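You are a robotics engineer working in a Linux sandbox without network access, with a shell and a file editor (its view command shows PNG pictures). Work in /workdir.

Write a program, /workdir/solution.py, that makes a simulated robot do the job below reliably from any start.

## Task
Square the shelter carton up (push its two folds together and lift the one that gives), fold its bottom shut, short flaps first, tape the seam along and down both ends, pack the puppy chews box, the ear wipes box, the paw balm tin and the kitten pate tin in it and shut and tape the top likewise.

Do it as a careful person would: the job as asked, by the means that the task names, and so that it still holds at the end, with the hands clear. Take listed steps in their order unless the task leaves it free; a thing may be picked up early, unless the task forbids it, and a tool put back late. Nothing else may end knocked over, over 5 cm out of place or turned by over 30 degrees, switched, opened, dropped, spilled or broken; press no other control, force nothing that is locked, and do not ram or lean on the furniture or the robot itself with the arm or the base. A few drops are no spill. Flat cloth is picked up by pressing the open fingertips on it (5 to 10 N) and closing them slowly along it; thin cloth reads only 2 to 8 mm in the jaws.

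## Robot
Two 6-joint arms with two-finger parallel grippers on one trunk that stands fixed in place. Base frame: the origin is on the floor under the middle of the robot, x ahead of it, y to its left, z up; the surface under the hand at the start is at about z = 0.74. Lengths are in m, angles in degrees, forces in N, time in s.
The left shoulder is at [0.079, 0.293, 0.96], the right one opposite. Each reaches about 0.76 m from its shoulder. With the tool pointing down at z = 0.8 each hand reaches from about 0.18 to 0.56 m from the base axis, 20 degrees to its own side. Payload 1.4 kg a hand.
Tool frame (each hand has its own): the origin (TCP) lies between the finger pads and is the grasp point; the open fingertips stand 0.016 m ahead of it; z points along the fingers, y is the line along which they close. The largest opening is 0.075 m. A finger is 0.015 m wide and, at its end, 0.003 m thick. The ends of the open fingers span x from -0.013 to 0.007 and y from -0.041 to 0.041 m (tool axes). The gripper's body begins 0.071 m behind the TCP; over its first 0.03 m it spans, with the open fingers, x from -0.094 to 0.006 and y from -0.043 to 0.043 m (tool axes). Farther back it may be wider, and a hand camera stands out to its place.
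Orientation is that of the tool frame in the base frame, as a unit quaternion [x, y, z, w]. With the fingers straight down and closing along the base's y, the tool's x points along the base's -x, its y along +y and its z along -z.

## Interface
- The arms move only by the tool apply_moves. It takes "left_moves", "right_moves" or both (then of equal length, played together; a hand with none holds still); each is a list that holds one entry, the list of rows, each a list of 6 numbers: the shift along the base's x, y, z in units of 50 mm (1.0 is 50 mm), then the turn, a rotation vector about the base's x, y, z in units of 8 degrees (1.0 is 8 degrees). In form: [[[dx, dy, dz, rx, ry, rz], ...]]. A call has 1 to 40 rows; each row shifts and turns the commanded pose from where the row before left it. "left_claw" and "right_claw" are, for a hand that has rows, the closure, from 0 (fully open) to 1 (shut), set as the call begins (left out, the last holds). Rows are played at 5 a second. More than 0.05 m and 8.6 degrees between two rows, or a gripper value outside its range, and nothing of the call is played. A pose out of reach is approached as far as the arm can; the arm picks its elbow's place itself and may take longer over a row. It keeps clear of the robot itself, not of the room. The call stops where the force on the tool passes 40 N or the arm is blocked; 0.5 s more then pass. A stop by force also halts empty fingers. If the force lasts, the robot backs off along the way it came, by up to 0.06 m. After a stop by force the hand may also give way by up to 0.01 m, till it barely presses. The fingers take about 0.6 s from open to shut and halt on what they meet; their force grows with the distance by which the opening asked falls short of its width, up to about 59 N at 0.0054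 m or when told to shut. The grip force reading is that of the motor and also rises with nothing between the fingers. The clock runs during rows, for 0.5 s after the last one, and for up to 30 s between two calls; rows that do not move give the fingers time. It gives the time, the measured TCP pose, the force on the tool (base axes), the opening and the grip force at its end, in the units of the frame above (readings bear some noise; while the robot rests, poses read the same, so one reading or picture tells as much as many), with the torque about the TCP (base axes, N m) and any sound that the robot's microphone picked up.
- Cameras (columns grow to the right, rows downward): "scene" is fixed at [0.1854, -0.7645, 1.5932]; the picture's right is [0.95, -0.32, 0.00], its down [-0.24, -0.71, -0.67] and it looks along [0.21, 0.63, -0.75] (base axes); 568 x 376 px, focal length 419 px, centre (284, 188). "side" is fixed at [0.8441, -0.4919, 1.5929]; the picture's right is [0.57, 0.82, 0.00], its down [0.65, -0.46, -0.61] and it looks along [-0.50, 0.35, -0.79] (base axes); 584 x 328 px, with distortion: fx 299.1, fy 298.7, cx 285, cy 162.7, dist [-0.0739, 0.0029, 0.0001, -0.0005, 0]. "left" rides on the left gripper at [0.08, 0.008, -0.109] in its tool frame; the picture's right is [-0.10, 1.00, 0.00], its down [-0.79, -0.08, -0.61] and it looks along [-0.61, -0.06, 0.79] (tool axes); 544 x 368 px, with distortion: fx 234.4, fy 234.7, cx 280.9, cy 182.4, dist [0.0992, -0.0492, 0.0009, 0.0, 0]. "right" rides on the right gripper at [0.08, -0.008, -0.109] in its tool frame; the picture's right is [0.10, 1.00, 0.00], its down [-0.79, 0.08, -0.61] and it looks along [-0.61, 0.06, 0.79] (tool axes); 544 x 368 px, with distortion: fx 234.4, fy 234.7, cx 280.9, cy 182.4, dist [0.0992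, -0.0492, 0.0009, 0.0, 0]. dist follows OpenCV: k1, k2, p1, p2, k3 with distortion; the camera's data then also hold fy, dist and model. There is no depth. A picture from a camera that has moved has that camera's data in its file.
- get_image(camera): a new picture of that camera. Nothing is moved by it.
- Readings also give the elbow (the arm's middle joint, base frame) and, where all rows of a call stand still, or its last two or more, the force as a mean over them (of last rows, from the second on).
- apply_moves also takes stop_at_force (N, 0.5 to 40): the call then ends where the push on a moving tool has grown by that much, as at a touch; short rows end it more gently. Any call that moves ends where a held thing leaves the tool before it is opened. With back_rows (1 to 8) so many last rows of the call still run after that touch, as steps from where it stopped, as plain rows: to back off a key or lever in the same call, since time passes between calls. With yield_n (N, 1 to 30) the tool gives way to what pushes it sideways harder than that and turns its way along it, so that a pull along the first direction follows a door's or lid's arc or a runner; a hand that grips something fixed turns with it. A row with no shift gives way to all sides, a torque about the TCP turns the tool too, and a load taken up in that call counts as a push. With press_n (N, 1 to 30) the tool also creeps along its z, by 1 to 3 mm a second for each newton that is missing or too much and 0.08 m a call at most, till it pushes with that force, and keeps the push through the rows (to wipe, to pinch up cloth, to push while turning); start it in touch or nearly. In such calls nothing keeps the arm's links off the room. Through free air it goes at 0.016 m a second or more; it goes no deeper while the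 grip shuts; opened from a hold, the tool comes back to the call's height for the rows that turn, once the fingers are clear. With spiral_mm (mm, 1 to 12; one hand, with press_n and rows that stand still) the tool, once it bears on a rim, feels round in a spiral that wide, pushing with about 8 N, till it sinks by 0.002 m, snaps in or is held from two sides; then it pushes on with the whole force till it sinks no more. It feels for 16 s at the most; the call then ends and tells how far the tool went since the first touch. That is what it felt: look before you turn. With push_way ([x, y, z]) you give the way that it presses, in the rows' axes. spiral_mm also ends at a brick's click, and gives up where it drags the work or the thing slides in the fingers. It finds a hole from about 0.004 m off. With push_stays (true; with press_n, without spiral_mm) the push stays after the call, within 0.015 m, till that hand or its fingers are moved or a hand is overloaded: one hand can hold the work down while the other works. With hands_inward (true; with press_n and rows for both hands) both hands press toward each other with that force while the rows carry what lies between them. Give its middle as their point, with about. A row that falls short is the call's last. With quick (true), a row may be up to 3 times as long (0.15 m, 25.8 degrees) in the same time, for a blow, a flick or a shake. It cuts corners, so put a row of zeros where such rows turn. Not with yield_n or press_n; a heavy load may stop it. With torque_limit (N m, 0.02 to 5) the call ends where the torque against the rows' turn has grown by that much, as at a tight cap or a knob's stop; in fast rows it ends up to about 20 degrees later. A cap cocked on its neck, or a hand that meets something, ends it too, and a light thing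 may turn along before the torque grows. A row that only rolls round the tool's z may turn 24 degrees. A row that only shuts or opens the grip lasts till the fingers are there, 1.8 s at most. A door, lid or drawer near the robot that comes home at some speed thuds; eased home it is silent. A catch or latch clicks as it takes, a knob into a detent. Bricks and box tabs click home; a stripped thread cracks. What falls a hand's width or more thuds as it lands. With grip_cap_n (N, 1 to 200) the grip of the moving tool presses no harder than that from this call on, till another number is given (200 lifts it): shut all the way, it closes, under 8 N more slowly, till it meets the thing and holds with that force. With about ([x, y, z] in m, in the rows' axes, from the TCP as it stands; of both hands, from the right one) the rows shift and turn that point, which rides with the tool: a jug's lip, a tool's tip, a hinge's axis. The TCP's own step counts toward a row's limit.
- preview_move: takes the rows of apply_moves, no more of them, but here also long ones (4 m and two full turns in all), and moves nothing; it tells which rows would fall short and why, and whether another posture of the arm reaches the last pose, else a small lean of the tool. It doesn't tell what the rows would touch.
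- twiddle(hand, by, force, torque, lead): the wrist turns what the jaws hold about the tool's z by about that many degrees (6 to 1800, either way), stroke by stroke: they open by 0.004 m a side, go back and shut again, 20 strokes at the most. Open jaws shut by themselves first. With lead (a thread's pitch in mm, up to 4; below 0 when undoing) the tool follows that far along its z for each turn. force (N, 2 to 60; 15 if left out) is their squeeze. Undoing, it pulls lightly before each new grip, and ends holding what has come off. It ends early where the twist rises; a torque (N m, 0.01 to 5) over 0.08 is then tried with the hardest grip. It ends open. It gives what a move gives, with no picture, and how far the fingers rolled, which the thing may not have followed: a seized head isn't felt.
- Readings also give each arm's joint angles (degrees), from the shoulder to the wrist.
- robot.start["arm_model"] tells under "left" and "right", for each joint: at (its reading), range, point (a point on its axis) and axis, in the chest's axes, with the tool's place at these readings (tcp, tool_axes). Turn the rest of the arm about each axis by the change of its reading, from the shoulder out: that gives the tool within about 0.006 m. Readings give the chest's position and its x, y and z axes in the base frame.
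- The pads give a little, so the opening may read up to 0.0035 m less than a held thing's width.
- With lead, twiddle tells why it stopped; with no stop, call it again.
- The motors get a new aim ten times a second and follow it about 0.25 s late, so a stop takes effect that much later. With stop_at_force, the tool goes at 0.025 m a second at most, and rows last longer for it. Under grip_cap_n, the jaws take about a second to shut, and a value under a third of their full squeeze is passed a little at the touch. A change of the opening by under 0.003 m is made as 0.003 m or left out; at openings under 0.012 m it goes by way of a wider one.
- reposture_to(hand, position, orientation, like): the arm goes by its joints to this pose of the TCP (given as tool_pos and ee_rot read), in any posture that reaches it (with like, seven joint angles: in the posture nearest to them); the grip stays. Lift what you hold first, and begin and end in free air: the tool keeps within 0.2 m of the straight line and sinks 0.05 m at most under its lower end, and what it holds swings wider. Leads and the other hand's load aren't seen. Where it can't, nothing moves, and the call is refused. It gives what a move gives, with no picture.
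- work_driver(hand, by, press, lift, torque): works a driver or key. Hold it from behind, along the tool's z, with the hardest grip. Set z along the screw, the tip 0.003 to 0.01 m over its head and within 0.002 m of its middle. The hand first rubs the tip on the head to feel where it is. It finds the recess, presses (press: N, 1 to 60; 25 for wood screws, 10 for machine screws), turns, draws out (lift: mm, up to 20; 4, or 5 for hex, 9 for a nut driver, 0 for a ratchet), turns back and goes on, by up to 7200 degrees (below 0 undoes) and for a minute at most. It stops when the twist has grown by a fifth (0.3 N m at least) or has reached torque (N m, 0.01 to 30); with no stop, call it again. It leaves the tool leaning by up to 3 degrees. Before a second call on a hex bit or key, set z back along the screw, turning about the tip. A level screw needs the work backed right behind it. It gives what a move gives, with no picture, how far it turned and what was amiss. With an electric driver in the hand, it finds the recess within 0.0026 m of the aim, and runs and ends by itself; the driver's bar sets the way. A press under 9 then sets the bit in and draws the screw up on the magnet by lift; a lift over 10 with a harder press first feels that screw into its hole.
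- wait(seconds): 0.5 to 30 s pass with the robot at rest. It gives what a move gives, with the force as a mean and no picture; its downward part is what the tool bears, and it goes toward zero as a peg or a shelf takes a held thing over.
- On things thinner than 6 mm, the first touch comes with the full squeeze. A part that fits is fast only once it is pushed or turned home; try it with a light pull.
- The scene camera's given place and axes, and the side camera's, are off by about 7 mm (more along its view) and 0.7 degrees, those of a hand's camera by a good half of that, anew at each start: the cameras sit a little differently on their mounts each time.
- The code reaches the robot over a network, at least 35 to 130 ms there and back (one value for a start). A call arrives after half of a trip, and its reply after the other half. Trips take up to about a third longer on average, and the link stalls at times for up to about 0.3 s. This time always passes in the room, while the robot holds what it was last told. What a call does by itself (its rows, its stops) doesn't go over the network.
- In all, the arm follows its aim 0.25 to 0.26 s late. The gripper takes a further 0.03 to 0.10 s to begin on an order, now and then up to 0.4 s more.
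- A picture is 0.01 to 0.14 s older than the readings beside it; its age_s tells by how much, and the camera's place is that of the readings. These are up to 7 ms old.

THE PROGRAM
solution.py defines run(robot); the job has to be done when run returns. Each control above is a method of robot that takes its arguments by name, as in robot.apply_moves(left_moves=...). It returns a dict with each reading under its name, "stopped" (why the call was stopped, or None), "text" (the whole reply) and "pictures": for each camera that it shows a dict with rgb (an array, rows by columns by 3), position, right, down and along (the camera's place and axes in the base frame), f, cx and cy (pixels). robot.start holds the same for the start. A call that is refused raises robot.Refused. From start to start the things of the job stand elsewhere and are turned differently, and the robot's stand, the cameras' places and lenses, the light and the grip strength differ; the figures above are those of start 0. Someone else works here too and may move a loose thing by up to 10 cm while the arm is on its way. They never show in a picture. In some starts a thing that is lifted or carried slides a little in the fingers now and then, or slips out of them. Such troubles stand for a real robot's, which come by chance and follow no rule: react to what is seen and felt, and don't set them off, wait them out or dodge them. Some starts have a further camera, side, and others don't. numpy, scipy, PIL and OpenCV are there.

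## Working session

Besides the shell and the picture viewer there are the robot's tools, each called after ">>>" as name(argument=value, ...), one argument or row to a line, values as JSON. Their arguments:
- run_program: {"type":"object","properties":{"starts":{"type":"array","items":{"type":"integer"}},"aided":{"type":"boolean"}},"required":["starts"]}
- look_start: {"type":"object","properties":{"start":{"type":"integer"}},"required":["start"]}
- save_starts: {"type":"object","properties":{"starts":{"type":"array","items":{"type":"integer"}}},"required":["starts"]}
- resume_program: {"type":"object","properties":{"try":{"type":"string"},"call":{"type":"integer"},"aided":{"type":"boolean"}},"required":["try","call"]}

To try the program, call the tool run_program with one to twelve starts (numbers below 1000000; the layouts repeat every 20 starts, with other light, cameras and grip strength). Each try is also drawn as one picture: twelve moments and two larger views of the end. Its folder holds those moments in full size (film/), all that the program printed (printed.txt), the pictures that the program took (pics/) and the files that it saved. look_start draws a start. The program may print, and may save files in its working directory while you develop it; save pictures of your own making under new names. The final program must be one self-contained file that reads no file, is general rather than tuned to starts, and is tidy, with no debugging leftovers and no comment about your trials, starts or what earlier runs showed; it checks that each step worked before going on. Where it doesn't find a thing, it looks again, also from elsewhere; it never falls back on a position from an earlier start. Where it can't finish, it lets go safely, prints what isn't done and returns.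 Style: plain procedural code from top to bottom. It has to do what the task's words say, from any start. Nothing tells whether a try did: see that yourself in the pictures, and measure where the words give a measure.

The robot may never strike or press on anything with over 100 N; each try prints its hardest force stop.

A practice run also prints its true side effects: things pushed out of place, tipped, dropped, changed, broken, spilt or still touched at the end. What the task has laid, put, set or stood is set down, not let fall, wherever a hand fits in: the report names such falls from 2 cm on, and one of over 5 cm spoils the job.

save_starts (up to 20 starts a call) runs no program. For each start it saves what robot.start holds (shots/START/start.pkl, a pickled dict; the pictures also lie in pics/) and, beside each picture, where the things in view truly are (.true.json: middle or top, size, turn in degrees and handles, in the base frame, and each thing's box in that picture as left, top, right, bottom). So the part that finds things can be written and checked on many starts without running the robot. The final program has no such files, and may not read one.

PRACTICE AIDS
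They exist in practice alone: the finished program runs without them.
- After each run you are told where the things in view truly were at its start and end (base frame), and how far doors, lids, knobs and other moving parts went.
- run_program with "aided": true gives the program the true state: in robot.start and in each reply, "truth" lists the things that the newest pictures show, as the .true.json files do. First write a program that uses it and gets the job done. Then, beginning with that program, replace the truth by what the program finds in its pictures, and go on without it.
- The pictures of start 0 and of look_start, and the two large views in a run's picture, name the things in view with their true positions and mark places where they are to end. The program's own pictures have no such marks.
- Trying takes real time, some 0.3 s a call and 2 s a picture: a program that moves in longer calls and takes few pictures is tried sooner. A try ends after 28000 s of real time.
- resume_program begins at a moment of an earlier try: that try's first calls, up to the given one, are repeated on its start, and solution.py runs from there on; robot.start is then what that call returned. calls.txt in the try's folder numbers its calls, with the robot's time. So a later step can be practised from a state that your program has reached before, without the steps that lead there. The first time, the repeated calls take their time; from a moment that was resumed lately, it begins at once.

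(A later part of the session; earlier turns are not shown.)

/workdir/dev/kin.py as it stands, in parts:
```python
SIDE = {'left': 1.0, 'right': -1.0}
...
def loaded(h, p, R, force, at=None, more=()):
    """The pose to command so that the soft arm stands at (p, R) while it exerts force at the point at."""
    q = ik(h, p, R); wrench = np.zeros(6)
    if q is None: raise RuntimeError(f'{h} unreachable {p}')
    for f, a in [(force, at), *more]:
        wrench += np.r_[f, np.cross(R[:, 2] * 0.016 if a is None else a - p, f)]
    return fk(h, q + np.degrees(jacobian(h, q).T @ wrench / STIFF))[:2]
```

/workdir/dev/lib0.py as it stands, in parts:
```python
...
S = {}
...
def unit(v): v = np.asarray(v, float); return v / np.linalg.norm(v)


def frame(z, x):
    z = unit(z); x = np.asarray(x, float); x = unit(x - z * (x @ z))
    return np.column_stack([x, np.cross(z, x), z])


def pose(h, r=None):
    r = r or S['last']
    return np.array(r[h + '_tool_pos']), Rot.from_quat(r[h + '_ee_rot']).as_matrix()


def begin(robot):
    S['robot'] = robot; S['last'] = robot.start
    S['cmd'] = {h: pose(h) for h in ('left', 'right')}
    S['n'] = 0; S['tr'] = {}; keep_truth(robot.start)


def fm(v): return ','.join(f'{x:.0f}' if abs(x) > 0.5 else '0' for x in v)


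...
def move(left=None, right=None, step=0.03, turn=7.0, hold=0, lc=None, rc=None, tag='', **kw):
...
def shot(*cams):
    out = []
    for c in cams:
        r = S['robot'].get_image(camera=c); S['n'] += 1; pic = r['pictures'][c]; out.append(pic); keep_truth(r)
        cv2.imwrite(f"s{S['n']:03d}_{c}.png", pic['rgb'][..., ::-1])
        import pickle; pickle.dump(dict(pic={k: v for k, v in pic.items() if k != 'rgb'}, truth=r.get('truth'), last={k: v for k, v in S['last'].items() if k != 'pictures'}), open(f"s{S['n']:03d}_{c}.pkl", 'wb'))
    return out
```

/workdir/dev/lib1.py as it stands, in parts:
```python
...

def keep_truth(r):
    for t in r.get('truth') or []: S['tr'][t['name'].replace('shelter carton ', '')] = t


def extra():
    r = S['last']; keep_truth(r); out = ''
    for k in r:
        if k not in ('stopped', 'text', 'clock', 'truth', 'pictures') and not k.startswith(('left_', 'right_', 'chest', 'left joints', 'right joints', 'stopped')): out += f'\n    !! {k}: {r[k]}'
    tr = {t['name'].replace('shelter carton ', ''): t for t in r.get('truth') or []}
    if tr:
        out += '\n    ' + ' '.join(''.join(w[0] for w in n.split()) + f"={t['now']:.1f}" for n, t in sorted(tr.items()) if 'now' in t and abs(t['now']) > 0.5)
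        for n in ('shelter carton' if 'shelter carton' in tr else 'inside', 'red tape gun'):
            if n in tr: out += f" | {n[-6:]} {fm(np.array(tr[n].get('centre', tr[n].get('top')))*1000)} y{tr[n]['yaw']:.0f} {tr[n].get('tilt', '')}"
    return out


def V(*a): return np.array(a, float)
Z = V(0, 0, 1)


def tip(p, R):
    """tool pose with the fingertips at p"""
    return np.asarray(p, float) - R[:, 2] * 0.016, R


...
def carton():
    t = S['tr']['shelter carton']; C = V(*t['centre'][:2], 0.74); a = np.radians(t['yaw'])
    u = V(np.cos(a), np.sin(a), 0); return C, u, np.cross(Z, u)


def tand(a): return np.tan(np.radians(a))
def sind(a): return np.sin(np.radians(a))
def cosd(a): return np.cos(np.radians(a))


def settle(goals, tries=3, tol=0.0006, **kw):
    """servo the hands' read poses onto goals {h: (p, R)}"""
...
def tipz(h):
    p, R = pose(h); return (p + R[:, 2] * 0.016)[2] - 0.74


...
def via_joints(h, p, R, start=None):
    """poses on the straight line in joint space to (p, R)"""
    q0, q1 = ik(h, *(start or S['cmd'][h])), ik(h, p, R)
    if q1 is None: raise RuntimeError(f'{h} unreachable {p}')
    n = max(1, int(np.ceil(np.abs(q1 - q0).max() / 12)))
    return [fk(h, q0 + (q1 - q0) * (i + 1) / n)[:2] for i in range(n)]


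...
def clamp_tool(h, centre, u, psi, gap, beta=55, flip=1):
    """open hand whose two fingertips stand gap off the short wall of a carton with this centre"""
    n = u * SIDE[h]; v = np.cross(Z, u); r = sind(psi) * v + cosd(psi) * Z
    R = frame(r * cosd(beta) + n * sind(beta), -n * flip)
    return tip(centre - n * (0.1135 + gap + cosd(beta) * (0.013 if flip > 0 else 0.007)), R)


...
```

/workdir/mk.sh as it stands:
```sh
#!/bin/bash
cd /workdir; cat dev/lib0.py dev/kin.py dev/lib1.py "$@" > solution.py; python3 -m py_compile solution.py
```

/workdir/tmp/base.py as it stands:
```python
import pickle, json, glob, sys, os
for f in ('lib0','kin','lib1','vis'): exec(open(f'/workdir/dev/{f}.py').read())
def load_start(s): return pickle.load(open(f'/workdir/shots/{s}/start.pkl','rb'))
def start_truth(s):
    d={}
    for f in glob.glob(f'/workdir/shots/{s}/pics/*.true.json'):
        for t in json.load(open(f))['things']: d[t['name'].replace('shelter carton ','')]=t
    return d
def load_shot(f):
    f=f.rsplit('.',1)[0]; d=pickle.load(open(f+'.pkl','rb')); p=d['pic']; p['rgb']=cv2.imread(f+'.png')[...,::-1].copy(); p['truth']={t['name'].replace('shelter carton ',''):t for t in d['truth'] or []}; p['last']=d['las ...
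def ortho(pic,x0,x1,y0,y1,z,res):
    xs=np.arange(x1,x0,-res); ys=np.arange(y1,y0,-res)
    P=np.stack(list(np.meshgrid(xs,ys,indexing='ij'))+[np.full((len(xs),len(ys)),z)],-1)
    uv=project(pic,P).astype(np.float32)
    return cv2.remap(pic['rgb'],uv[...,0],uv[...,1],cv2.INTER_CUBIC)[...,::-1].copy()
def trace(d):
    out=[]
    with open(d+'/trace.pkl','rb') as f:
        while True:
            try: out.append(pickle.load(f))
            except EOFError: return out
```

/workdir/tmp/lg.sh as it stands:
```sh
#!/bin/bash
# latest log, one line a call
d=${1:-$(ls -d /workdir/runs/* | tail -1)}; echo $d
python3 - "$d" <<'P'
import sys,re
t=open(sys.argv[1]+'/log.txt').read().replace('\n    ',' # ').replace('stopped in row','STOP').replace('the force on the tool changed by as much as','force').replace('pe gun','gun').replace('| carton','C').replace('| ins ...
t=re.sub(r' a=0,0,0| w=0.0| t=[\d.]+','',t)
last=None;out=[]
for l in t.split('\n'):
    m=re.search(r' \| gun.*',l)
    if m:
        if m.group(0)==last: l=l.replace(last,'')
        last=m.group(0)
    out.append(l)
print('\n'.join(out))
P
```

>>> run_program(
  starts=[13],
  aided=true,
)

```text
start 13: the program ran to its end; ended at 39 s after 20 calls; force stops 0; side effects: none; picture: runs/025_start13/film.png
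truly, at the start (base frame, m): shelter carton middle [0.405, -0.136, 0.742], turned -86.0 degrees; puppy chews box middle [0.353, 0.031, 0.757], turned -100.0 degrees; shelter carton inside top [0.361, -0.139, 0.818], turned -86.0 degrees; ear wipes box middle [0.434, 0.219, 0.753], turned -98.0 degrees; paw balm tin middle [0.369, 0.136, 0.755], turned 14.0 degrees; kitten pate tin middle [0.464, 0.13, 0.757], turned -68.0 degrees; shelter carton left bottom flap middle [0.318, -0.107, 0.748], turned to 0.0 degrees (shut 90.0, open 0.0); shelter carton front bottom flap middle [0.317, -0.142, 0.742], turned to 0.0 degrees (shut 90.0, open 0.0); shelter carton left wall middle [0.403, -0.101, 0.748], turned to 2.0 degrees (shut 90.0, open 0.0); keeper cap middle [0.291, 0.468, 0.749], turned -93.0 degrees; treat tube middle [0.278, 0.326, 0.781], turned -83.0 degrees; shelter carton back bottom flap middle [0.327, -0.292, 0.751], turned to 0.0 degrees (shut 90.0, open 0.0); shelter carton left top flap middle [0.487, -0.095, 0.748], turned to 0.0 degrees (shut 90.0, open 0.0); shelter carton front top flap middle [0.494, -0.13, 0.742], turned to 0.0 degrees (shut 90.0, open 0.0); treat tube middle [0.388, 0.329, 0.781], turned -80.0 degrees; shelter carton back wall middle [0.415, -0.286, 0.751], turned to 178.0 degrees (shut 90.0, open 0.0)
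truly, at the end (base frame, m): shelter carton middle [0.374, -0.142, 0.742], turned -85.0 degrees; puppy chews box middle [0.353, 0.031, 0.757], turned -100.0 degrees; shelter carton inside top [0.33, -0.146, 0.818], turned -85.0 degrees; ear wipes box middle [0.434, 0.219, 0.753], turned -98.0 degrees; paw balm tin middle [0.369, 0.136, 0.755], turned 14.0 degrees; kitten pate tin middle [0.464, 0.13, 0.757], turned -68.0 degrees; shelter carton back wall middle [0.386, -0.291, 0.751], turned to 178.0 degrees (shut 90.0, open 0.0); shelter carton right wall middle [0.389, -0.327, 0.744], turned to 2.0 degrees (shut 90.0, open 0.0); shelter carton back top flap middle [0.475, -0.284, 0.751], turned to 0.0 degrees (shut 90.0, open 0.0); shelter carton back bottom flap middle [0.297, -0.298, 0.751], turned to 0.0 degrees (shut 90.0, open 0.0); shelter carton left wall middle [0.371, -0.107, 0.748], turned to 2.0 degrees (shut 90.0, open 0.0); shelter carton front top flap middle [0.463, -0.135, 0.742], turned to 0.0 degrees (shut 90.0, open 0.0); shelter carton front bottom flap middle [0.286, -0.149, 0.742], turned to 0.0 degrees (shut 90.0, open 0.0); shelter carton right bottom flap middle [0.304, -0.333, 0.744], turned to -0.0 degrees (shut 90.0, open 0.0); shelter carton left top flap middle [0.456, -0.1, 0.748], turned to 0.0 degrees (shut 90.0, open 0.0); shelter carton left bottom flap middle [0.287, -0.114, 0.748], turned to 0.0 degrees (shut 90.0, open 0.0)
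truly, parts that move: shelter carton left bottom flap turns from 90 (shut) to 0 (open) degrees: 0 at the start, 0 to 0 on the way, 0 at the end; shelter carton front bottom flap turns from 90 (shut) to 0 (open) degrees: 0 at the start, 0 to 0 on the way, 0 at the end; shelter carton left wall turns from 90 (shut) to 0 (open) degrees: 2 at the start, 2 to 2 on the way, 2 at the end; shelter carton back bottom flap turns from 90 (shut) to 0 (open) degrees: 0 at the start, 0 to 0 on the way, 0 at the end; shelter carton left top flap turns from 90 (shut) to 0 (open) degrees: 0 at the start, 0 to 0 on the way, 0 at the end; shelter carton front top flap turns from 90 (shut) to 0 (open) degrees: 0 at the start, 0 to 0 on the way, 0 at the end; shelter carton back wall turns from 90 (shut) to 0 (open) degrees: 178 at the start, 178 to 178 on the way, 178 at the end; shelter carton right wall turns from 90 (shut) to 0 (open) degrees: 2 at the start, 2 to 2 on the way, 2 at the end
```

```bash
cd /workdir && tmp/lg.sh | grep -v ' up ' | sed 's/bw=.*rw=[0-9.]*//'
```

```text
/workdir/runs/025_start13
[2] +x open  | r 394,-217,766 e=14,3,9 a=1,-4,-1 F=-1,-2,9 w=74.9 m=28 #  C 405,-136,742 y-86 0
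[3] drag  | r 397,-192,767 e=16,-1,10 a=0,-4,-2 F=-3,-4,11 w=74.6 m=31 #  C 411,-117,742 y-88 0
[4] back  | r 394,-231,766 e=15,8,9 a=2,-4,1 F=1,3,4 w=74.9 m=27 #  C 406,-147,742 y-86 0
[7] -x open  | r 410,-239,768 e=2,8,11 a=4,1,-1 F=0,1,5 w=74.9 m=42 #  C 404,-148,742 y-86 0
[8] drag  | r 431,-239,768 e=-7,7,11 a=4,2,0 F=-2,0,6 w=74.9 m=42 #  C 419,-148,742 y-85 0
[9] back  | r 396,-239,769 e=7,8,12 a=4,0,-2 F=3,-1,8 w=74.6 m=42 #  C 387,-145,742 y-85 0
[12] y shut  | r 392,-241,768 e=0,2,4 a=1,0,0 F=0,0,2 m=59 #  C 386,-146,742 y-85 0
[13] drag  | r 414,-239,768 e=-8,3,4 a=1,2,0 F=-3,0,4 m=55 #  C 406,-145,742 y-86 0
[14] back  | r 379,-238,768 e=7,5,4 a=2,-1,0 F=3,1,3 m=58 #  C 375,-142,742 y-85 0
[17] vert open  | r 385,-222,772 e=0,0,2 F=0,1,1 w=74.9 m=52 #  C 374,-142,742 y-85 0
[18] drag  | r 386,-192,771 e=1,0,1 F=0,0,0 w=74.9 m=51 #  C 374,-142,742 y-85 0
[19] back  | r 384,-240,771 e=0,2,1 F=0,0,0 w=74.9 m=52 #  C 374,-142,742 y-85 0
```

```bash
cd /workdir && cat > dev/e14.py <<'E'

def run(robot):
    begin(robot)
    for name, a, b in [('left wall', -0.02, 0), ('left flap', -0.02, 0.085), ('back flap', 0.09, -0.085)]:
        C, u, v = carton(); dd = u
        P = C + a * u + b * v + 0.008 * Z; R = frame(-Z + 0.5 * v, -v)
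        move(right=[tip(P + 0.05 * Z, R)], rc=1, tag='up')
        move(right=[tip(P, R), loaded('right', *tip(P, R), -8 * Z)], step=0.015, tag=name)
        move(right=[loaded('right', *tip(P + 0.035 * dd, R), -8 * Z)], step=0.007, tag='drag')
        move(right=[loaded('right', *tip(P - 0.01 * dd, R), -8 * Z)], step=0.007, tag='back')
        move(right=[tip(P + 0.05 * Z, R)], tag='up')
E
./mk.sh dev/e14.py; python3 tmp/dry.py 13
```

```text
dry ok; min margin 22.0
```

>>> run_program(
  starts=[13],
  aided=true,
)

```text
start 13: the program ran to its end; ended at 25 s after 15 calls; force stops 0; side effects: none; picture: runs/026_start13/film.png
truly, at the start (base frame, m): shelter carton middle [0.405, -0.136, 0.742], turned -86.0 degrees; puppy chews box middle [0.353, 0.031, 0.757], turned -100.0 degrees; shelter carton inside top [0.361, -0.139, 0.818], turned -86.0 degrees; ear wipes box middle [0.434, 0.219, 0.753], turned -98.0 degrees; paw balm tin middle [0.369, 0.136, 0.755], turned 14.0 degrees; kitten pate tin middle [0.464, 0.13, 0.757], turned -68.0 degrees; shelter carton left bottom flap middle [0.318, -0.107, 0.748], turned to 0.0 degrees (shut 90.0, open 0.0); shelter carton front bottom flap middle [0.317, -0.142, 0.742], turned to 0.0 degrees (shut 90.0, open 0.0); shelter carton left wall middle [0.403, -0.101, 0.748], turned to 2.0 degrees (shut 90.0, open 0.0); keeper cap middle [0.291, 0.468, 0.749], turned -93.0 degrees; treat tube middle [0.278, 0.326, 0.781], turned -83.0 degrees; shelter carton back bottom flap middle [0.327, -0.292, 0.751], turned to 0.0 degrees (shut 90.0, open 0.0); shelter carton left top flap middle [0.487, -0.095, 0.748], turned to 0.0 degrees (shut 90.0, open 0.0); shelter carton front top flap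 middle [0.494, -0.13, 0.742], turned to 0.0 degrees (shut 90.0, open 0.0); treat tube middle [0.388, 0.329, 0.781], turned -80.0 degrees; shelter carton back wall middle [0.415, -0.286, 0.751], turned to 178.0 degrees (shut 90.0, open 0.0)
truly, at the end (base frame, m): shelter carton middle [0.409, -0.154, 0.742], turned -86.0 degrees; puppy chews box middle [0.353, 0.031, 0.757], turned -100.0 degrees; shelter carton inside top [0.364, -0.157, 0.819], turned -86.0 degrees; ear wipes box middle [0.434, 0.219, 0.753], turned -98.0 degrees; paw balm tin middle [0.369, 0.136, 0.755], turned 14.0 degrees; kitten pate tin middle [0.464, 0.13, 0.757], turned -68.0 degrees; shelter carton back bottom flap middle [0.33, -0.31, 0.751], turned to 0.5 degrees (shut 90.0, open 0.0); shelter carton front bottom flap middle [0.32, -0.16, 0.742], turned to 0.1 degrees (shut 90.0, open 0.0); shelter carton right bottom flap middle [0.336, -0.345, 0.744], turned to -0.1 degrees (shut 90.0, open 0.0); shelter carton back wall middle [0.419, -0.304, 0.751], turned to 178.0 degrees (shut 90.0, open 0.0); shelter carton left bottom flap middle [0.322, -0.125, 0.748], turned to 0.0 degrees (shut 90.0, open 0.0); shelter carton right wall middle [0.421, -0.339, 0.744], turned to 2.0 degrees (shut 90.0, open 0.0); shelter carton left wall middle [0.407, -0.119, 0.748], turned to 2.0 degrees (shut 90.0, open 0.0); shelter carton back top flap middle [0.507, -0.298, 0.751], turned to 0.0 degrees (shut 90.0, open 0.0); shelter carton front top flap middle [0.498, -0.149, 0.742], turned to 0.0 degrees (shut 90.0, open 0.0); shelter carton left top flap middle [0.491, -0.114, 0.748], turned to 0.4 degrees (shut 90.0, open 0.0)
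truly, parts that move: shelter carton left bottom flap turns from 90 (shut) to 0 (open) degrees: 0 at the start, 0 to 0 on the way, 0 at the end; shelter carton front bottom flap turns from 90 (shut) to 0 (open) degrees: 0 at the start, 0 to 0.1 on the way, 0.1 at the end; shelter carton left wall turns from 90 (shut) to 0 (open) degrees: 2 at the start, 2 to 2 on the way, 2 at the end; shelter carton back bottom flap turns from 90 (shut) to 0 (open) degrees: 0 at the start, 0 to 0.6 on the way, 0.5 at the end; shelter carton left top flap turns from 90 (shut) to 0 (open) degrees: 0 at the start, 0 to 0.4 on the way, 0.4 at the end; shelter carton front top flap turns from 90 (shut) to 0 (open) degrees: 0 at the start, 0 to 0 on the way, 0 at the end; shelter carton back wall turns from 90 (shut) to 0 (open) degrees: 178 at the start, 178 to 178 on the way, 178 at the end; shelter carton back top flap turns from 90 (shut) to 0 (open) degrees: 0 at the start, 0 to 0 on the way, 0 at the end
```

```bash
cd /workdir && tmp/lg.sh | grep -v ' up ' | sed 's/bw=.*rw=[0-9.]*//'
```

```text
/workdir/runs/026_start13
[2] left wall  | r 396,-117,764 e=11,5,9 a=1,-3,0 F=-3,-1,20 m=53 #  C 405,-136,742 y-86 0
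[3] drag  | r 401,-135,765 e=15,21,9 a=6,-3,0 F=-2,4,10 m=50 #  C 410,-150,742 y-87 0
[4] back  | r 398,-126,764 e=15,-14,9 a=-4,-4,0 F=-1,-6,17 m=55 #  C 410,-150,742 y-87 0
[7] left flap  | r 484,-123,764 e=12,5,10 a=1,-3,0 F=-2,0,14 m=74 #  C 408,-147,742 y-87 0
[8] drag  | r 489,-143,764 e=16,18,10 a=4,-4,0 F=0,5,11 m=72 #  C 413,-163,742 y-87 0
[9] back  | r 487,-129,764 e=16,-11,10 a=-3,-4,-1 F=-1,-5,12 m=73 #  C 413,-158,742 y-87 0
[12] back flap  | r 322,-252,765 e=11,1,7 a=0,-3,0 F=-7,0,26 m=23 # bbf=0.6  C 409,-155,742 y-86 0
[13] drag  | r 323,-258,766 e=11,29,8 a=9,-2,1 F=-5,8,22 m=23 # bbf=0.6  C 409,-155,742 y-86 0
[14] back  | r 320,-250,763 e=11,-6,6 a=-2,-3,0 F=-6,-3,28 m=23 # bbf=0.6  C 410,-155,742 y-86 0
```

```bash
cd /workdir && cat > dev/e13.py <<'E'

def run(robot):
    begin(robot)
    u = V(0, -1, 0); v = V(1, 0, 0)
    base = {h: pose(h) for h in SIDE}
    for f in (8, 2):
      for d in (0 * Z, -0.02 * v, 0 * Z, 0.015 * Z, 0 * Z, -0.012 * Z, 0 * Z):
        move(**{h: [loaded(h, base[h][0] + d, base[h][1], (f - 3) * SIDE[h] * u)] for h in SIDE}, step=0.03, tag=f'{f} {fm(d*1000)}')
E
./mk.sh dev/e13.py; python3 tmp/dry.py runs/022_start13 5
```

```text
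dry ok; min margin 9.0
```

>>> resume_program(
  try="022_start13",
  call=42,
  aided=true,
)

```text
start 13: the program ran to its end; ended at 81 s after 14 calls; force stops 0; side effects: shelter carton right is still touched; shelter carton left is still touched; picture: runs/027_start13/film.png
truly, at the start (base frame, m): shelter carton middle [0.405, -0.136, 0.742], turned -86.0 degrees; puppy chews box middle [0.353, 0.031, 0.757], turned -100.0 degrees; shelter carton inside top [0.361, -0.139, 0.818], turned -86.0 degrees; ear wipes box middle [0.434, 0.219, 0.753], turned -98.0 degrees; paw balm tin middle [0.369, 0.136, 0.755], turned 14.0 degrees; kitten pate tin middle [0.464, 0.13, 0.757], turned -68.0 degrees; shelter carton left bottom flap middle [0.318, -0.107, 0.748], turned to 0.0 degrees (shut 90.0, open 0.0); shelter carton front bottom flap middle [0.317, -0.142, 0.742], turned to 0.0 degrees (shut 90.0, open 0.0); shelter carton left wall middle [0.403, -0.101, 0.748], turned to 2.0 degrees (shut 90.0, open 0.0); keeper cap middle [0.291, 0.468, 0.749], turned -93.0 degrees; treat tube middle [0.278, 0.326, 0.781], turned -83.0 degrees; shelter carton back bottom flap middle [0.327, -0.292, 0.751], turned to 0.0 degrees (shut 90.0, open 0.0); shelter carton left top flap middle [0.487, -0.095, 0.748], turned to 0.0 degrees (shut 90.0, open 0.0); shelter carton front top flap middle [0.494, -0.13, 0.742], turned to 0.0 degrees (shut 90.0, open 0.0); treat tube middle [0.388, 0.329, 0.781], turned -80.0 degrees; shelter carton back wall middle [0.415, -0.286, 0.751], turned to 178.0 degrees (shut 90.0, open 0.0)
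truly, at the end (base frame, m): shelter carton middle [0.416, -0.176, 0.742], turned -89.0 degrees; puppy chews box middle [0.353, 0.031, 0.757], turned -100.0 degrees; ear wipes box middle [0.434, 0.219, 0.753], turned -98.0 degrees; paw balm tin middle [0.369, 0.136, 0.755], turned 14.0 degrees; kitten pate tin middle [0.464, 0.13, 0.757], turned -68.0 degrees; shelter carton right wall middle [0.419, -0.287, 0.819], turned to 90.5 degrees (shut 90.0, open 0.0); shelter carton left wall middle [0.414, -0.064, 0.819], turned to 90.5 degrees (shut 90.0, open 0.0); shelter carton right bottom flap middle [0.334, -0.289, 0.819], turned to -0.0 degrees (shut 90.0, open 0.0); shelter carton left bottom flap middle [0.329, -0.065, 0.819], turned to 0.0 degrees (shut 90.0, open 0.0); shelter carton left top flap middle [0.499, -0.062, 0.819], turned to 0.0 degrees (shut 90.0, open 0.0); shelter carton right top flap middle [0.504, -0.286, 0.819], turned to -0.0 degrees (shut 90.0, open 0.0); shelter carton back wall middle [0.416, -0.175, 0.895], turned to 89.5 degrees (shut 90.0, open 0.0); shelter carton back bottom flap middle [0.328, -0.176, 0.895], turned to 0.0 degrees (shut 90.0, open 0.0); shelter carton back top flap middle [0.505, -0.173, 0.895], turned to 0.0 degrees (shut 90.0, open 0.0); shelter carton front bottom flap middle [0.328, -0.178, 0.742], turned to 0.5 degrees (shut 90.0, open 0.0); shelter carton front top flap middle [0.505, -0.174, 0.742], turned to 0.7 degrees (shut 90.0, open 0.0)
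truly, parts that move: shelter carton left bottom flap turns from 90 (shut) to 0 (open) degrees: 0 at the start, 0 to 0 on the way, 0 at the end; shelter carton front bottom flap turns from 90 (shut) to 0 (open) degrees: 0 at the start, 0 to 0.5 on the way, 0.5 at the end; shelter carton left wall turns from 90 (shut) to 0 (open) degrees: 2 at the start, 2 to 90.6 on the way, 90.5 at the end; shelter carton back bottom flap turns from 90 (shut) to 0 (open) degrees: 0 at the start, 0 to 0 on the way, 0 at the end; shelter carton left top flap turns from 90 (shut) to 0 (open) degrees: 0 at the start, 0 to 0 on the way, 0 at the end; shelter carton front top flap turns from 90 (shut) to 0 (open) degrees: 0 at the start, 0 to 0.7 on the way, 0.7 at the end; shelter carton back wall turns from 90 (shut) to 0 (open) degrees: 178 at the start, 89.4 to 178 on the way, 89.5 at the end; shelter carton right wall turns from 90 (shut) to 0 (open) degrees: 89.4 at the start, 89.4 to 90.6 on the way, 90.5 at the end
```

```bash
cd /workdir && tmp/lg.sh | sed 's/ w=7[0-9.]* m=[0-9]*//g; s/bw=[0-9.]* lw=[0-9.]*//'
```

```text
/workdir/runs/027_start13
[1] 8 0,0,0  | l 403,-46,840 e=5,7,-7 a=2,0,3 F=2,11,-1 | r 393,-300,829 e=5,-5,-2 a=-1,0,-2 F=1,-11,-2 #  rw=89.5 C 408,-173,742 y-91 0
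[2] 8 -20,0,0  | l 386,-45,840 e=8,7,-7 a=2,0,3 F=2,10,0 | r 373,-300,828 e=5,-4,-3 a=-1,0,-1 F=-1,-10,1 #  rw=89.5 C 408,-173,742 y-91 0
[3] 8 0,0,0  | l 404,-45,843 e=6,8,-4 a=2,0,3 F=-1,11,0 | r 392,-300,830 e=4,-5,-1 a=-1,-1,-1 F=1,-10,0 #  rw=89.5 C 409,-173,742 y-91 0
[4] 8 0,0,15  | l 404,-46,858 e=6,7,-5 a=2,0,3 F=1,10,0 | r 393,-300,844 e=5,-5,-3 a=-1,-1,-2 F=0,-10,0 #  rw=89.6 C 411,-172,742 y-89 0
[5] 8 0,0,0  | l 408,-49,855 e=9,4,8 a=0,-3,2 F=-4,15,6 | r 396,-302,828 e=8,-7,-3 a=-1,-1,-3 F=1,-13,0 #  rw=89.9 C 418,-176,742 y-87 0
[6] 8 0,0,-12  | l 410,-51,854 e=12,1,18 a=-1,-5,2 F=-5,16,9 | r 399,-305,816 e=11,-10,-3 a=-2,-1,-3 F=1,-14,0 #  rw=89.7 C 424,-178,742 y-86 0
[7] 8 0,0,0  | l 408,-50,856 e=10,3,8 a=0,-3,2 F=2,11,2 | r 398,-303,827 e=10,-8,-4 a=-2,-1,-3 F=1,-10,-2 #  rw=90.1 C 421,-176,742 y-87 0
[8] 2 0,0,0  | l 408,-47,854 e=4,-7,17 a=-2,-4,-1 F=0,7,4 | r 398,-304,828 e=3,-3,-1 a=-1,-1,-1 F=0,-7,1 #  rw=90.4 C 419,-176,742 y-87 0
[9] 2 -20,0,0  | l 390,-46,854 e=6,-5,17 a=-2,-4,0 F=1,6,3 | r 376,-302,827 e=2,-1,-1 a=-1,-1,0 F=1,-6,-1 #  rw=90.4 C 403,-174,742 y-86 0
[10] 2 0,0,0  | l 407,-48,854 e=3,-8,16 a=-2,-4,-1 F=-3,11,5 | r 397,-305,829 e=2,-3,0 a=-1,-1,0 F=0,-9,0 #  rw=90.6 C 417,-178,742 y-87 0
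[11] 2 0,0,15  | l 404,-46,858 e=0,-5,5 a=0,-2,-1 F=0,5,1 | r 395,-302,843 e=1,-1,-1 a=-1,-1,0 F=0,-6,-1 # bw=89.4 ftf=0.7 lw=90.6 rw=90.6 C 412,-175,742 y-89 0
[12] 2 0,0,0  | l 407,-48,854 e=3,-8,17 a=-2,-4,-1 F=-4,9,6 | r 397,-304,828 e=2,-3,-1 a=-1,-1,-1 F=0,-8,0 # bw=89.4 ftf=0.7 lw=90.6 rw=90.6 C 418,-177,742 y-87 0
[13] 2 0,0,-12  | l 410,-49,851 e=6,-9,25 a=-3,-5,-1 F=-2,9,7 | r 399,-305,816 e=4,-4,-1 a=-1,-1,-1 F=0,-10,1 # bw=89.4 ftf=0.7 lw=90.6 rw=90.6 C 422,-179,742 y-87 0
[14] 2 0,0,0  | l 409,-46,853 e=5,-6,16 a=-2,-4,0 F=0,7,2 | r 398,-303,828 e=3,-2,-1 a=-1,-1,-1 F=1,-7,0 # bw=89.5 ftf=0.7 lw=90.5 rw=90.5 C 416,-176,742 y-89 0
```

```bash
cd /workdir
cat > dev/sq.py <<'E'


def square():
    T = lambda side, fwd, x: frame(-Z + u * tand(side) + v * tand(fwd), x)
    tl, tr, zr = 38, 30, 0.0065
    C, u, v = carton(); C = C + 0.02 * v
    L = C - 0.11 * u; H = C + 0.11 * u; F = C + 0.26 * u
    Rl = T(tl, 3, -v); Rr = T(-tr, 10, -v)
    move(left=[tip(L - 0.008 * u + 0.04 * Z, Rl)], right=[tip(F + 0.012 * u + 0.04 * Z, Rr)], lc=1, rc=1, tag='above')
    move(left=[tip(L - 0.008 * u - 0.003 * Z, Rl)], right=[tip(F + 0.012 * u - 0.003 * Z, Rr)], step=0.015, tag='down')
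    z0l, z0 = tipz('left'), tipz('right')
    g = tip(F + 0.008 * u + (z0 + zr) * Z, Rr)
    pl = tip(L - 0.003 * u + z0l * Z, Rl)
    move(right=[g], left=[loaded('left', *pl, -3 * Z)], tag='raise'); settle({'right': g})
    for f, z in [(3, 0), (8, 0.0), (14, 0.015), (20, 0.025)]:
        pr = tip(F + 0.002 * u + (z0 + zr + z) * Z, Rr)
        move(left=[loaded('left', *pl, f * u - (2 + 0.1 * f) * Z)], right=[loaded('right', *pr, -f * u)], step=0.006, tag=f'in {f} {z}')
    ls, rs = [], []
    for th, f in [(20, 15), (30, 12), (45, 9), (60, 7), (75, 6), (90, 6)]:
        Fp = H + 0.15 * (cosd(th) * u + sind(th) * Z) + 0.0035 * Z; d = unit(L - Fp)
        ls.append(loaded('left', *pl, f * u - (2 + 0.1 * f) * Z)); rs.append(loaded('right', *tip(Fp + 0.002 * u, Rr), f * d))
    move(left=ls, right=rs, step=0.008, tag='arc')
    pr, Rr = pose('right'); pl, Rl = pose('left')
    Fp = pr + Rr[:, 2] * 0.016; Lp = pl + Rl[:, 2] * 0.016
    def go(a, f):
        Lq = Lp + 0.213 * ((1 - cosd(a)) * u + sind(a) * Z); d = unit(Fp - Lq)
        return loaded('left', *tip(Lq, Rl), f * d + 0.5 * Z), loaded('right', *tip(Fp, Rr), -f * d)
    w = [go(a, 6) for a in (8, 16, 25, 34, 39)]
    move(left=[e[0] for e in w], right=[e[1] for e in w], step=0.008, tag='over')
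    w = [go(a, 5) for a in (34, 25, 16, 8, 0)]
    move(left=[e[0] for e in w], right=[e[1] for e in w], step=0.01, tag='back')
    move(left=[tip(Lp - 0.01 * u + 0.004 * Z, Rl)], right=[tip(Fp + 0.01 * u, Rr)], step=0.006, tag='ease')
    move(right=[tip(Fp + 0.06 * u - 0.01 * Z, Rr), tip(Fp + 0.12 * u, Rr)], step=0.015, tag='off')
    pl, Rl = pose('left')
    move(left=[(pl - 0.03 * u + 0.12 * Z, Rl)], tag='up')
    shot('scene')
E
cat > dev/e15.py <<'E'

def run(robot):
    begin(robot)
    square()
    C, u, v = carton(); th = S['tr']['left wall']['now']
    if th < 10: th = 75
    c = C + 0.075 * cosd(th) * u + 0.0785 * Z
    par = {'left': (55, 1, 120), 'right': (42, -1, 104)}
    def hands(c, a, gap, f=0):
        out = {}
        for h, (beta, flip, psi) in par.items():
            p = clamp_tool(h, c, u, psi + a, gap, beta, flip)
            out[h] = loaded(h, *p, f * SIDE[h] * u) if f else p
        return out
    a = hands(c + 0.08 * Z, 0, 0.05)
    move(**{h: via_joints(h, *a[h]) for h in SIDE}, lc=0, rc=0, tag='pre')
    move(**{h: [hands(c, 0, 0.03)[h]] for h in SIDE}, tag='beside')
    for claw in (0, 1):
        move(**{h: [hands(c, 0, 0.0)[h], hands(c, 0, 0, 6)[h]] for h in SIDE}, lc=claw, rc=claw, step=0.008, tag='clamp')
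        for d in (-0.02 * v, 0.012 * Z, 0 * Z):
            move(**{h: [hands(c + d, 0, 0, 6)[h]] for h in SIDE}, step=0.01, tag=fm(d * 1000))
        move(**{h: [hands(c, 0, 0.01)[h]] for h in SIDE}, step=0.008, tag='open')
E
./mk.sh dev/sq.py dev/e15.py; python3 tmp/dry.py 13; sed -i 's/| cut.*$//' /dev/null; cat tmp/lg.sh
```

```text
dry ok; min margin 5.0
#!/bin/bash
# latest log, one line a call
d=${1:-$(ls -d /workdir/runs/* | tail -1)}; echo $d
python3 - "$d" <<'P'
import sys,re
t=open(sys.argv[1]+'/log.txt').read().replace('\n    ',' # ').replace('stopped in row','STOP').replace('the force on the tool changed by as much as','force').replace('pe gun','gun').replace('| carton','C').replace('| inside','I')
t=re.sub(r' a=0,0,0| w=0.0| t=[\d.]+','',t)
last=None;out=[]
for l in t.split('\n'):
    m=re.search(r' \| gun.*',l)
    if m:
        if m.group(0)==last: l=l.replace(last,'')
        last=m.group(0)
    out.append(l)
print('\n'.join(out))
Psed: couldn't edit /dev/null: not a regular file
```

>>> run_program(
  starts=[33],
  aided=true,
)

```text
start 33: the program crashed; ended at 0 s after 0 calls; force stops 0; side effects: none; picture: runs/028_start33/film.png
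truly, at the start (base frame, m): puppy chews box middle [0.353, 0.031, 0.757], turned -100.0 degrees; shelter carton inside top [0.361, -0.139, 0.818], turned -86.0 degrees; ear wipes box middle [0.434, 0.219, 0.753], turned -98.0 degrees; paw balm tin middle [0.369, 0.136, 0.755], turned 14.0 degrees; kitten pate tin middle [0.464, 0.13, 0.757], turned -68.0 degrees; shelter carton left bottom flap middle [0.318, -0.107, 0.748], turned to 0.0 degrees (shut 90.0, open 0.0); keeper cap middle [0.291, 0.468, 0.749], turned -93.0 degrees; shelter carton front bottom flap middle [0.317, -0.142, 0.742], turned to 0.0 degrees (shut 90.0, open 0.0); spinner base middle [0.421, 0.582, 0.756], turned -86.0 degrees; shelter carton left wall middle [0.403, -0.101, 0.748], turned to 2.0 degrees (shut 90.0, open 0.0); treat tube middle [0.388, 0.329, 0.781], turned -80.0 degrees; treat tube middle [0.278, 0.326, 0.781], turned -83.0 degrees; shelter carton back bottom flap middle [0.327, -0.292, 0.751], turned to 0.0 degrees (shut 90.0, open 0.0); shelter carton left top flap middle [0.487, -0.095, 0.748], turned to 0.0 degrees (shut 90.0, open 0.0); shelter carton front top flap middle [0.494, -0.13, 0.742], turned to 0.0 degrees (shut 90.0, open 0.0); shelter carton back wall middle [0.415, -0.286, 0.751], turned to 178.0 degrees (shut 90.0, open 0.0)
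truly, at the end (base frame, m): puppy chews box middle [0.353, 0.031, 0.757], turned -100.0 degrees; shelter carton inside top [0.361, -0.139, 0.818], turned -86.0 degrees; ear wipes box middle [0.434, 0.219, 0.753], turned -98.0 degrees; paw balm tin middle [0.369, 0.136, 0.755], turned 14.0 degrees; kitten pate tin middle [0.464, 0.13, 0.757], turned -68.0 degrees; shelter carton left bottom flap middle [0.318, -0.107, 0.748], turned to 0.0 degrees (shut 90.0, open 0.0); keeper cap middle [0.291, 0.468, 0.749], turned -93.0 degrees; shelter carton front bottom flap middle [0.317, -0.142, 0.742], turned to 0.0 degrees (shut 90.0, open 0.0); spinner base middle [0.421, 0.582, 0.756], turned -86.0 degrees; shelter carton left wall middle [0.403, -0.101, 0.748], turned to 2.0 degrees (shut 90.0, open 0.0); treat tube middle [0.388, 0.329, 0.781], turned -80.0 degrees; treat tube middle [0.278, 0.326, 0.781], turned -83.0 degrees; shelter carton back bottom flap middle [0.327, -0.292, 0.751], turned to 0.0 degrees (shut 90.0, open 0.0); shelter carton left top flap middle [0.487, -0.095, 0.748], turned to 0.0 degrees (shut 90.0, open 0.0); shelter carton front top flap middle [0.494, -0.13, 0.742], turned to 0.0 degrees (shut 90.0, open 0.0); shelter carton back wall middle [0.415, -0.286, 0.751], turned to 178.0 degrees (shut 90.0, open 0.0)
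truly, parts that move: shelter carton left bottom flap turns from 90 (shut) to 0 (open) degrees: 0 at the start, 0 to 0 on the way, 0 at the end; shelter carton front bottom flap turns from 90 (shut) to 0 (open) degrees: 0 at the start, 0 to 0 on the way, 0 at the end; shelter carton left wall turns from 90 (shut) to 0 (open) degrees: 2 at the start, 2 to 2 on the way, 2 at the end; shelter carton back bottom flap turns from 90 (shut) to 0 (open) degrees: 0 at the start, 0 to 0 on the way, 0 at the end; shelter carton left top flap turns from 90 (shut) to 0 (open) degrees: 0 at the start, 0 to 0 on the way, 0 at the end; shelter carton front top flap turns from 90 (shut) to 0 (open) degrees: 0 at the start, 0 to 0 on the way, 0 at the end; shelter carton back wall turns from 90 (shut) to 0 (open) degrees: 178 at the start, 178 to 178 on the way, 178 at the end
Traceback (most recent call last):
  File "solution.py", line 328, in run
    square()
    ~~~~~~^^
  File "solution.py", line 294, in square
    C, u, v = carton(); C = C + 0.02 * v
              ~~~~~~^^
  File "solution.py", line 203, in carton
    t = S['tr']['shelter carton']; C = V(*t['centre'][:2], 0.74); a = np.radians(t['yaw'])
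        ~~~~~~~^^^^^^^^^^^^^^^^^^
KeyError: 'shelter carton'
```

```bash
cd /workdir && sed -i "s/^last=None;out=\[\]/t=re.sub(r'bw=[-0-9.]* |rw=[-0-9.]* | w=7[0-9.]*| m=[1-9][0-9]','',t)\nlast=None;out=[]/" tmp/lg.sh; tmp/lg.sh | tail -22
```

```text
/workdir/runs/028_start33Traceback (most recent call last):
  File "<stdin>", line 2, in <module>
FileNotFoundError: [Errno 2] No such file or directory: '/workdir/runs/028_start33/log.txt'
```

```bash
cd /workdir && python3 - <<'E'
s=open('dev/lib1.py').read()
s=s.replace('''def keep_truth(r):
    for t in r.get('truth') or []: S['tr'][t['name'].replace('shelter carton ', '')] = t
''','''def keep_truth(r):
    tr = {t['name'].replace('shelter carton ', ''): t for t in r.get('truth') or []}
    S['tr'].update(tr)
    for n in ('left wall', 'right wall', 'back wall'):
        if n in tr: S['th'] = tr[n]['now'] if n != 'back wall' else 180 - tr[n]['now']
    th = S.get('th', 2.0); e = V(cosd(th), 0, sind(th)); nr = V(sind(th), 0, -cosd(th)); A = []; B = []
    walls = {'front': (-0.075 * e, -Z, 0.0505), 'back': (0.075 * e, Z, 0.0505), 'right': (V(0.11, 0, 0), nr, 0.047), 'left': (V(-0.11, 0, 0), -nr, 0.047)}
    for w, (c, n, hh) in walls.items():
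        t = tr.get('shelter carton' if w == 'front' else w + ' wall')
        if t: A.append(c + 0.00175 * n); B.append(t['centre'])
        for end, sg in (('top', 1), ('bottom', -1)):
            t = tr.get(f'{w} {end} flap')
            if t:
                a = t['now']; ax = V(0, sg, 0)
                A.append(c + hh * ax + 0.038 * (cosd(a) * ax - sind(a) * n) + 0.00175 * (cosd(a) * n + sind(a) * ax)); B.append(t['centre'])
    if len(A) >= 3:
        A = np.array(A); B = np.array(B)
        if np.linalg.svd(A - A.mean(0))[1][1] > 0.03:
            R = Rot.align_vectors(B - B.mean(0), A - A.mean(0))[0].as_matrix()
            S['box'] = (B.mean(0) - R @ A.mean(0), R); S['fit'] = np.abs((A - A.mean(0)) @ R.T - (B - B.mean(0))).max(); S['boxn'] = S['n']
''')
s=s.replace('''    t = S['tr']['shelter carton']; C = V(*t['centre'][:2], 0.74); a = np.radians(t['yaw'])
    u = V(np.cos(a), np.sin(a), 0); return C, u, np.cross(Z, u)
''','''    c, R = S['box']; u = unit(R[:, 0] * [1, 1, 0]); C = c - 0.075 * cosd(S['th']) * u
    return V(C[0], C[1], 0.74), u, np.cross(Z, u)
''')
a=s.index("    if tr:\n        out += '\\n    '"); b=s.index("    return out\n",a)
s=s[:a]+'''    if tr:
        out += '\\n    ' + ' '.join(''.join(w[0] for w in n.split()[:2]) + f"={t['now']:.0f}" for n, t in sorted(tr.items()) if 'flap' in n and abs(t['now']) > 1.5)
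        if S.get('boxn') == S['n']:
            c, R = S['box']; u = R[:, 0]; vv = R[:, 1]; f = np.cross(Z, u)
            out += f" th={S['th']:.1f} C {fm(c*1000)} y{np.degrees(np.arctan2(u[1],u[0])):.0f} p{np.degrees(np.arctan2(vv[2],vv@f)):.0f} r{np.degrees(np.arcsin(u[2])):.0f}"
        n = 'red tape gun'
        if n in tr: out += f" | gun {fm(np.array(tr[n]['centre'])*1000)} y{tr[n]['yaw']:.0f} {tr[n].get('tilt', '')}"
'''+s[b:]
open('dev/lib1.py','w').write(s)
E
sed -i 's/C, u, v = carton(); th = S\[.tr.\]\[.left wall.\]\[.now.\]/C, u, v = carton(); th = S["th"]/' dev/e15.py
cat > tmp/t.py <<'E'
exec(open('/workdir/tmp/base.py').read())
S['n']=0;S['tr']={}
for d in ('runs/021_start13','runs/023_start13'):
  for e in trace(d)[::4]:
    keep_truth(e['r']); print(np.round(S['box'][0],4),round(S['fit'],4),S['th'], np.round(carton()[0],4), S['tr']['shelter carton']['centre'])
E
python3 tmp/t.py; ./mk.sh dev/sq.py dev/e15.py; python3 tmp/dry.py 13
```

```text
[ 0.406  -0.1384  0.841 ] 0.0006 110.0 [ 0.4073 -0.164   0.74  ] [0.408, -0.15, 0.765]
[ 0.4085 -0.1616  0.8909] 0.0006 135.0 [ 0.412  -0.2145  0.74  ] [0.41, -0.165, 0.815]
[ 0.4088 -0.1417  0.8576] 0.0007 119.9 [ 0.4098 -0.179   0.74  ] [0.412, -0.154, 0.782]
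[ 0.41   -0.1724  0.8161] 0.0006 74.8 [ 0.4098 -0.1528  0.74  ] [0.41, -0.153, 0.742]
[ 0.408  -0.1735  0.8186] 0.0006 89.6 [ 0.408 -0.173  0.74 ] [0.408, -0.173, 0.742]
[ 0.4144 -0.1725  0.82  ] 0.0006 87.3 [ 0.4141 -0.169   0.74  ] [0.414, -0.17, 0.743]
dry ok; min margin 5.0
```

>>> run_program(
  starts=[33],
  aided=true,
)

```text
start 33: the program ran to its end; ended at 54 s after 27 calls; force stops 0; side effects: none; picture: runs/029_start33/film.png
truly, at the start (base frame, m): puppy chews box middle [0.353, 0.031, 0.757], turned -100.0 degrees; shelter carton inside top [0.361, -0.139, 0.818], turned -86.0 degrees; ear wipes box middle [0.434, 0.219, 0.753], turned -98.0 degrees; paw balm tin middle [0.369, 0.136, 0.755], turned 14.0 degrees; kitten pate tin middle [0.464, 0.13, 0.757], turned -68.0 degrees; shelter carton left bottom flap middle [0.318, -0.107, 0.748], turned to 0.0 degrees (shut 90.0, open 0.0); keeper cap middle [0.291, 0.468, 0.749], turned -93.0 degrees; shelter carton front bottom flap middle [0.317, -0.142, 0.742], turned to 0.0 degrees (shut 90.0, open 0.0); spinner base middle [0.421, 0.582, 0.756], turned -86.0 degrees; shelter carton left wall middle [0.403, -0.101, 0.748], turned to 2.0 degrees (shut 90.0, open 0.0); treat tube middle [0.388, 0.329, 0.781], turned -80.0 degrees; treat tube middle [0.278, 0.326, 0.781], turned -83.0 degrees; shelter carton back bottom flap middle [0.327, -0.292, 0.751], turned to 0.0 degrees (shut 90.0, open 0.0); shelter carton left top flap middle [0.487, -0.095, 0.748], turned to 0.0 degrees (shut 90.0, open 0.0); shelter carton front top flap middle [0.494, -0.13, 0.742], turned to 0.0 degrees (shut 90.0, open 0.0); shelter carton back wall middle [0.415, -0.286, 0.751], turned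 to 178.0 degrees (shut 90.0, open 0.0)
truly, at the end (base frame, m): puppy chews box middle [0.353, 0.031, 0.757], turned -100.0 degrees; shelter carton inside top [0.362, -0.135, 0.818], turned -88.0 degrees; ear wipes box middle [0.434, 0.219, 0.753], turned -98.0 degrees; paw balm tin middle [0.369, 0.136, 0.755], turned 14.0 degrees; kitten pate tin middle [0.464, 0.13, 0.757], turned -68.0 degrees; shelter carton left wall middle [0.404, -0.053, 0.813], turned to 65.7 degrees (shut 90.0, open 0.0); shelter carton right wall middle [0.411, -0.276, 0.811], turned to 65.7 degrees (shut 90.0, open 0.0); shelter carton left bottom flap middle [0.319, -0.056, 0.813], turned to 0.0 degrees (shut 90.0, open 0.0); shelter carton right bottom flap middle [0.326, -0.279, 0.811], turned to -0.0 degrees (shut 90.0, open 0.0); shelter carton left top flap middle [0.489, -0.05, 0.813], turned to 0.0 degrees (shut 90.0, open 0.0); shelter carton right top flap middle [0.496, -0.273, 0.811], turned to -0.0 degrees (shut 90.0, open 0.0); shelter carton back wall middle [0.409, -0.195, 0.882], turned to 114.3 degrees (shut 90.0, open 0.0); shelter carton back bottom flap middle [0.32, -0.198, 0.882], turned to 0.0 degrees (shut 90.0, open 0.0); shelter carton front bottom flap middle [0.318, -0.137, 0.742], turned to 0.4 degrees (shut 90.0, open 0.0); shelter carton back top flap middle [0.498, -0.192, 0.882], turned to 0.0 degrees (shut 90.0, open 0.0); shelter carton front top flap middle [0.496, -0.131, 0.742], turned to 0.9 degrees (shut 90.0, open 0.0)
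truly, parts that move: shelter carton left bottom flap turns from 90 (shut) to 0 (open) degrees: 0 at the start, 0 to 0 on the way, 0 at the end; shelter carton front bottom flap turns from 90 (shut) to 0 (open) degrees: 0 at the start, 0 to 0.4 on the way, 0.4 at the end; shelter carton left wall turns from 90 (shut) to 0 (open) degrees: 2 at the start, 2 to 135 on the way, 65.7 at the end; shelter carton back bottom flap turns from 90 (shut) to 0 (open) degrees: 0 at the start, 0 to 0 on the way, 0 at the end; shelter carton left top flap turns from 90 (shut) to 0 (open) degrees: 0 at the start, 0 to 0 on the way, 0 at the end; shelter carton front top flap turns from 90 (shut) to 0 (open) degrees: 0 at the start, 0 to 0.9 on the way, 0.9 at the end; shelter carton back wall turns from 90 (shut) to 0 (open) degrees: 178 at the start, 45 to 178 on the way, 114.3 at the end; shelter carton back top flap turns from 90 (shut) to 0 (open) degrees: 0 at the start, 0 to 0 on the way, 0 at the end
```

```bash
cd /workdir && tmp/lg.sh | tail -22
```

```text
[6] in 8 0.0  | l 416,-15,755 e=-4,10,-6 a=3,1,0 F=-1,9,5 | r 439,-397,766 e=6,-15,-7 a=-5,-2,1 F=0,-6,0 #  th=2.0 C 411,-208,746 y-86 p0 r0
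[7] in 14 0.015  | l 417,-16,755 e=-5,19,-14 a=5,2,1 F=-1,10,2 | r 437,-395,781 e=8,-28,-16 a=-9,-3,3 F=0,-11,0 #  th=7.9 C 410,-208,754 y-87 p-0 r-0
[8] in 20 0.025  | l 419,-18,756 e=-6,27,-23 a=8,2,2 F=0,15,3 | r 435,-392,794 e=11,-40,-24 a=-12,-5,4 F=2,-16,2 #  th=12.5 C 409,-207,760 y-87 p0 r-0
[9] arc  | l 419,-15,754 e=1,6,-4 a=2,0,0 F=1,4,2 | r 430,-249,909 e=2,-2,0 a=-1,0,0 F=1,-2,1 #  th=92.1 C 407,-134,821 y-87 p0 r-1
[10] over  | l 424,-67,891 e=-1,9,-10 a=3,1,1 F=-1,3,-1 | r 428,-242,912 e=1,-5,-3 a=-2,0,0 F=-2,-2,0 #  th=135.0 C 408,-156,888 y-86 p4 r-37
[11] back  | l 423,-27,764 e=0,1,-3 a=1,0,0 F=-2,1,0 | r 428,-243,910 e=0,1,0 F=0,0,0 #  th=102.5 C 411,-138,824 y-89 p0 r-3
[12] ease  | l 419,-6,756 e=0,-1,-2 F=0,0,0 | r 430,-256,911 e=-1,3,2 a=1,0,0 F=-1,-2,1 #  th=94.3 C 411,-144,818 y-88 p0 r0
[13] off  | r 438,-368,910 e=0,1,0 F=-2,2,-1 #  th=73.7 C 411,-171,815 y-88 p0 r0
[14] up  | l 418,24,872 e=1,0,-4 F=-1,0,-1 #  th=73.7 C 411,-171,815 y-88 p0 r0
[16] pre  | l 397,12,900 e=0,-1,-3 F=1,0,-1 | r 407,-350,901 e=1,0,0 F=1,0,0 #  th=73.7 C 411,-171,815 y-88 p0 r-0
[17] beside  | l 398,-8,821 e=0,0,-2 F=-1,1,1 m=9 | r 405,-330,823 e=0,1,1 F=-1,-1,1 #  th=73.7 C 411,-171,815 y-88 p0 r0
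[18] clamp  | l 399,-40,824 e=6,9,-8 a=2,0,3 F=-1,5,1 | r 404,-298,821 e=6,-4,-3 a=-1,1,-2 F=0,-5,-1 #  th=86.5 C 416,-168,821 y-87 p-0 r1
[19] -20,-1,0  | l 380,-40,824 e=7,9,-8 a=1,0,3 F=1,4,0 m=9 | r 383,-299,822 e=6,-4,-3 a=-1,1,-2 F=0,-6,-2 #  th=86.6 C 395,-169,821 y-88 p-0 r1
[20] 0,0,12  | l 397,-39,831 e=4,10,-13 a=2,1,3 F=-1,5,-1 | r 402,-298,834 e=4,-4,-2 a=-1,1,-2 F=0,-5,-1 #  th=86.6 C 411,-167,828 y-88 p-1 r1
[21] 0,0,0  | l 398,-40,824 e=5,9,-8 a=1,1,3 F=-1,4,1 | r 403,-298,823 e=6,-4,-1 a=0,1,-2 F=0,-6,0 #  th=86.6 C 414,-169,822 y-87 p-0 r2
[22] open  | l 399,-29,820 e=0,-1,-3 F=0,0,0 | r 405,-309,822 e=1,1,0 F=0,1,0 #  th=84.5 C 413,-173,818 y-88 p0 r-0
[23] clamp  | l 397,-43,823 e=4,6,-9 a=1,1,2 F=0,2,-1 | r 402,-296,822 e=5,-2,-3 a=-1,0,-2 F=0,-2,-1 #  th=72.5 C 411,-170,824 y-88 p-1 r4
[24] -20,-1,0  | l 375,-46,823 e=2,4,-9 a=1,1,1 F=1,3,-1 | r 381,-296,823 e=3,-1,-2 a=-1,1,-1 F=0,-2,-2 #  th=67.0 C 390,-171,828 y-87 p-1 r6
[25] 0,0,12  | l 395,-46,837 e=2,3,-7 a=1,0,1 F=0,1,-2 | r 400,-295,835 e=3,-1,-1 a=-1,0,-1 F=1,-3,-2 #  th=65.8 C 414,-171,839 y-84 p-7 r5
[26] 0,0,0  | l 394,-46,824 e=1,3,-7 a=1,1,1 F=0,2,1 | r 401,-295,823 e=3,-1,-1 a=-1,0,-1 F=0,-2,0 #  th=65.4 C 412,-171,828 y-86 p-2 r6
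[27] open  | l 399,-28,820 e=0,-1,-4 F=0,0,0 | r 405,-309,822 e=1,2,1 F=0,0,1 #  th=65.7 C 408,-164,812 y-88 p-0 r-0
```

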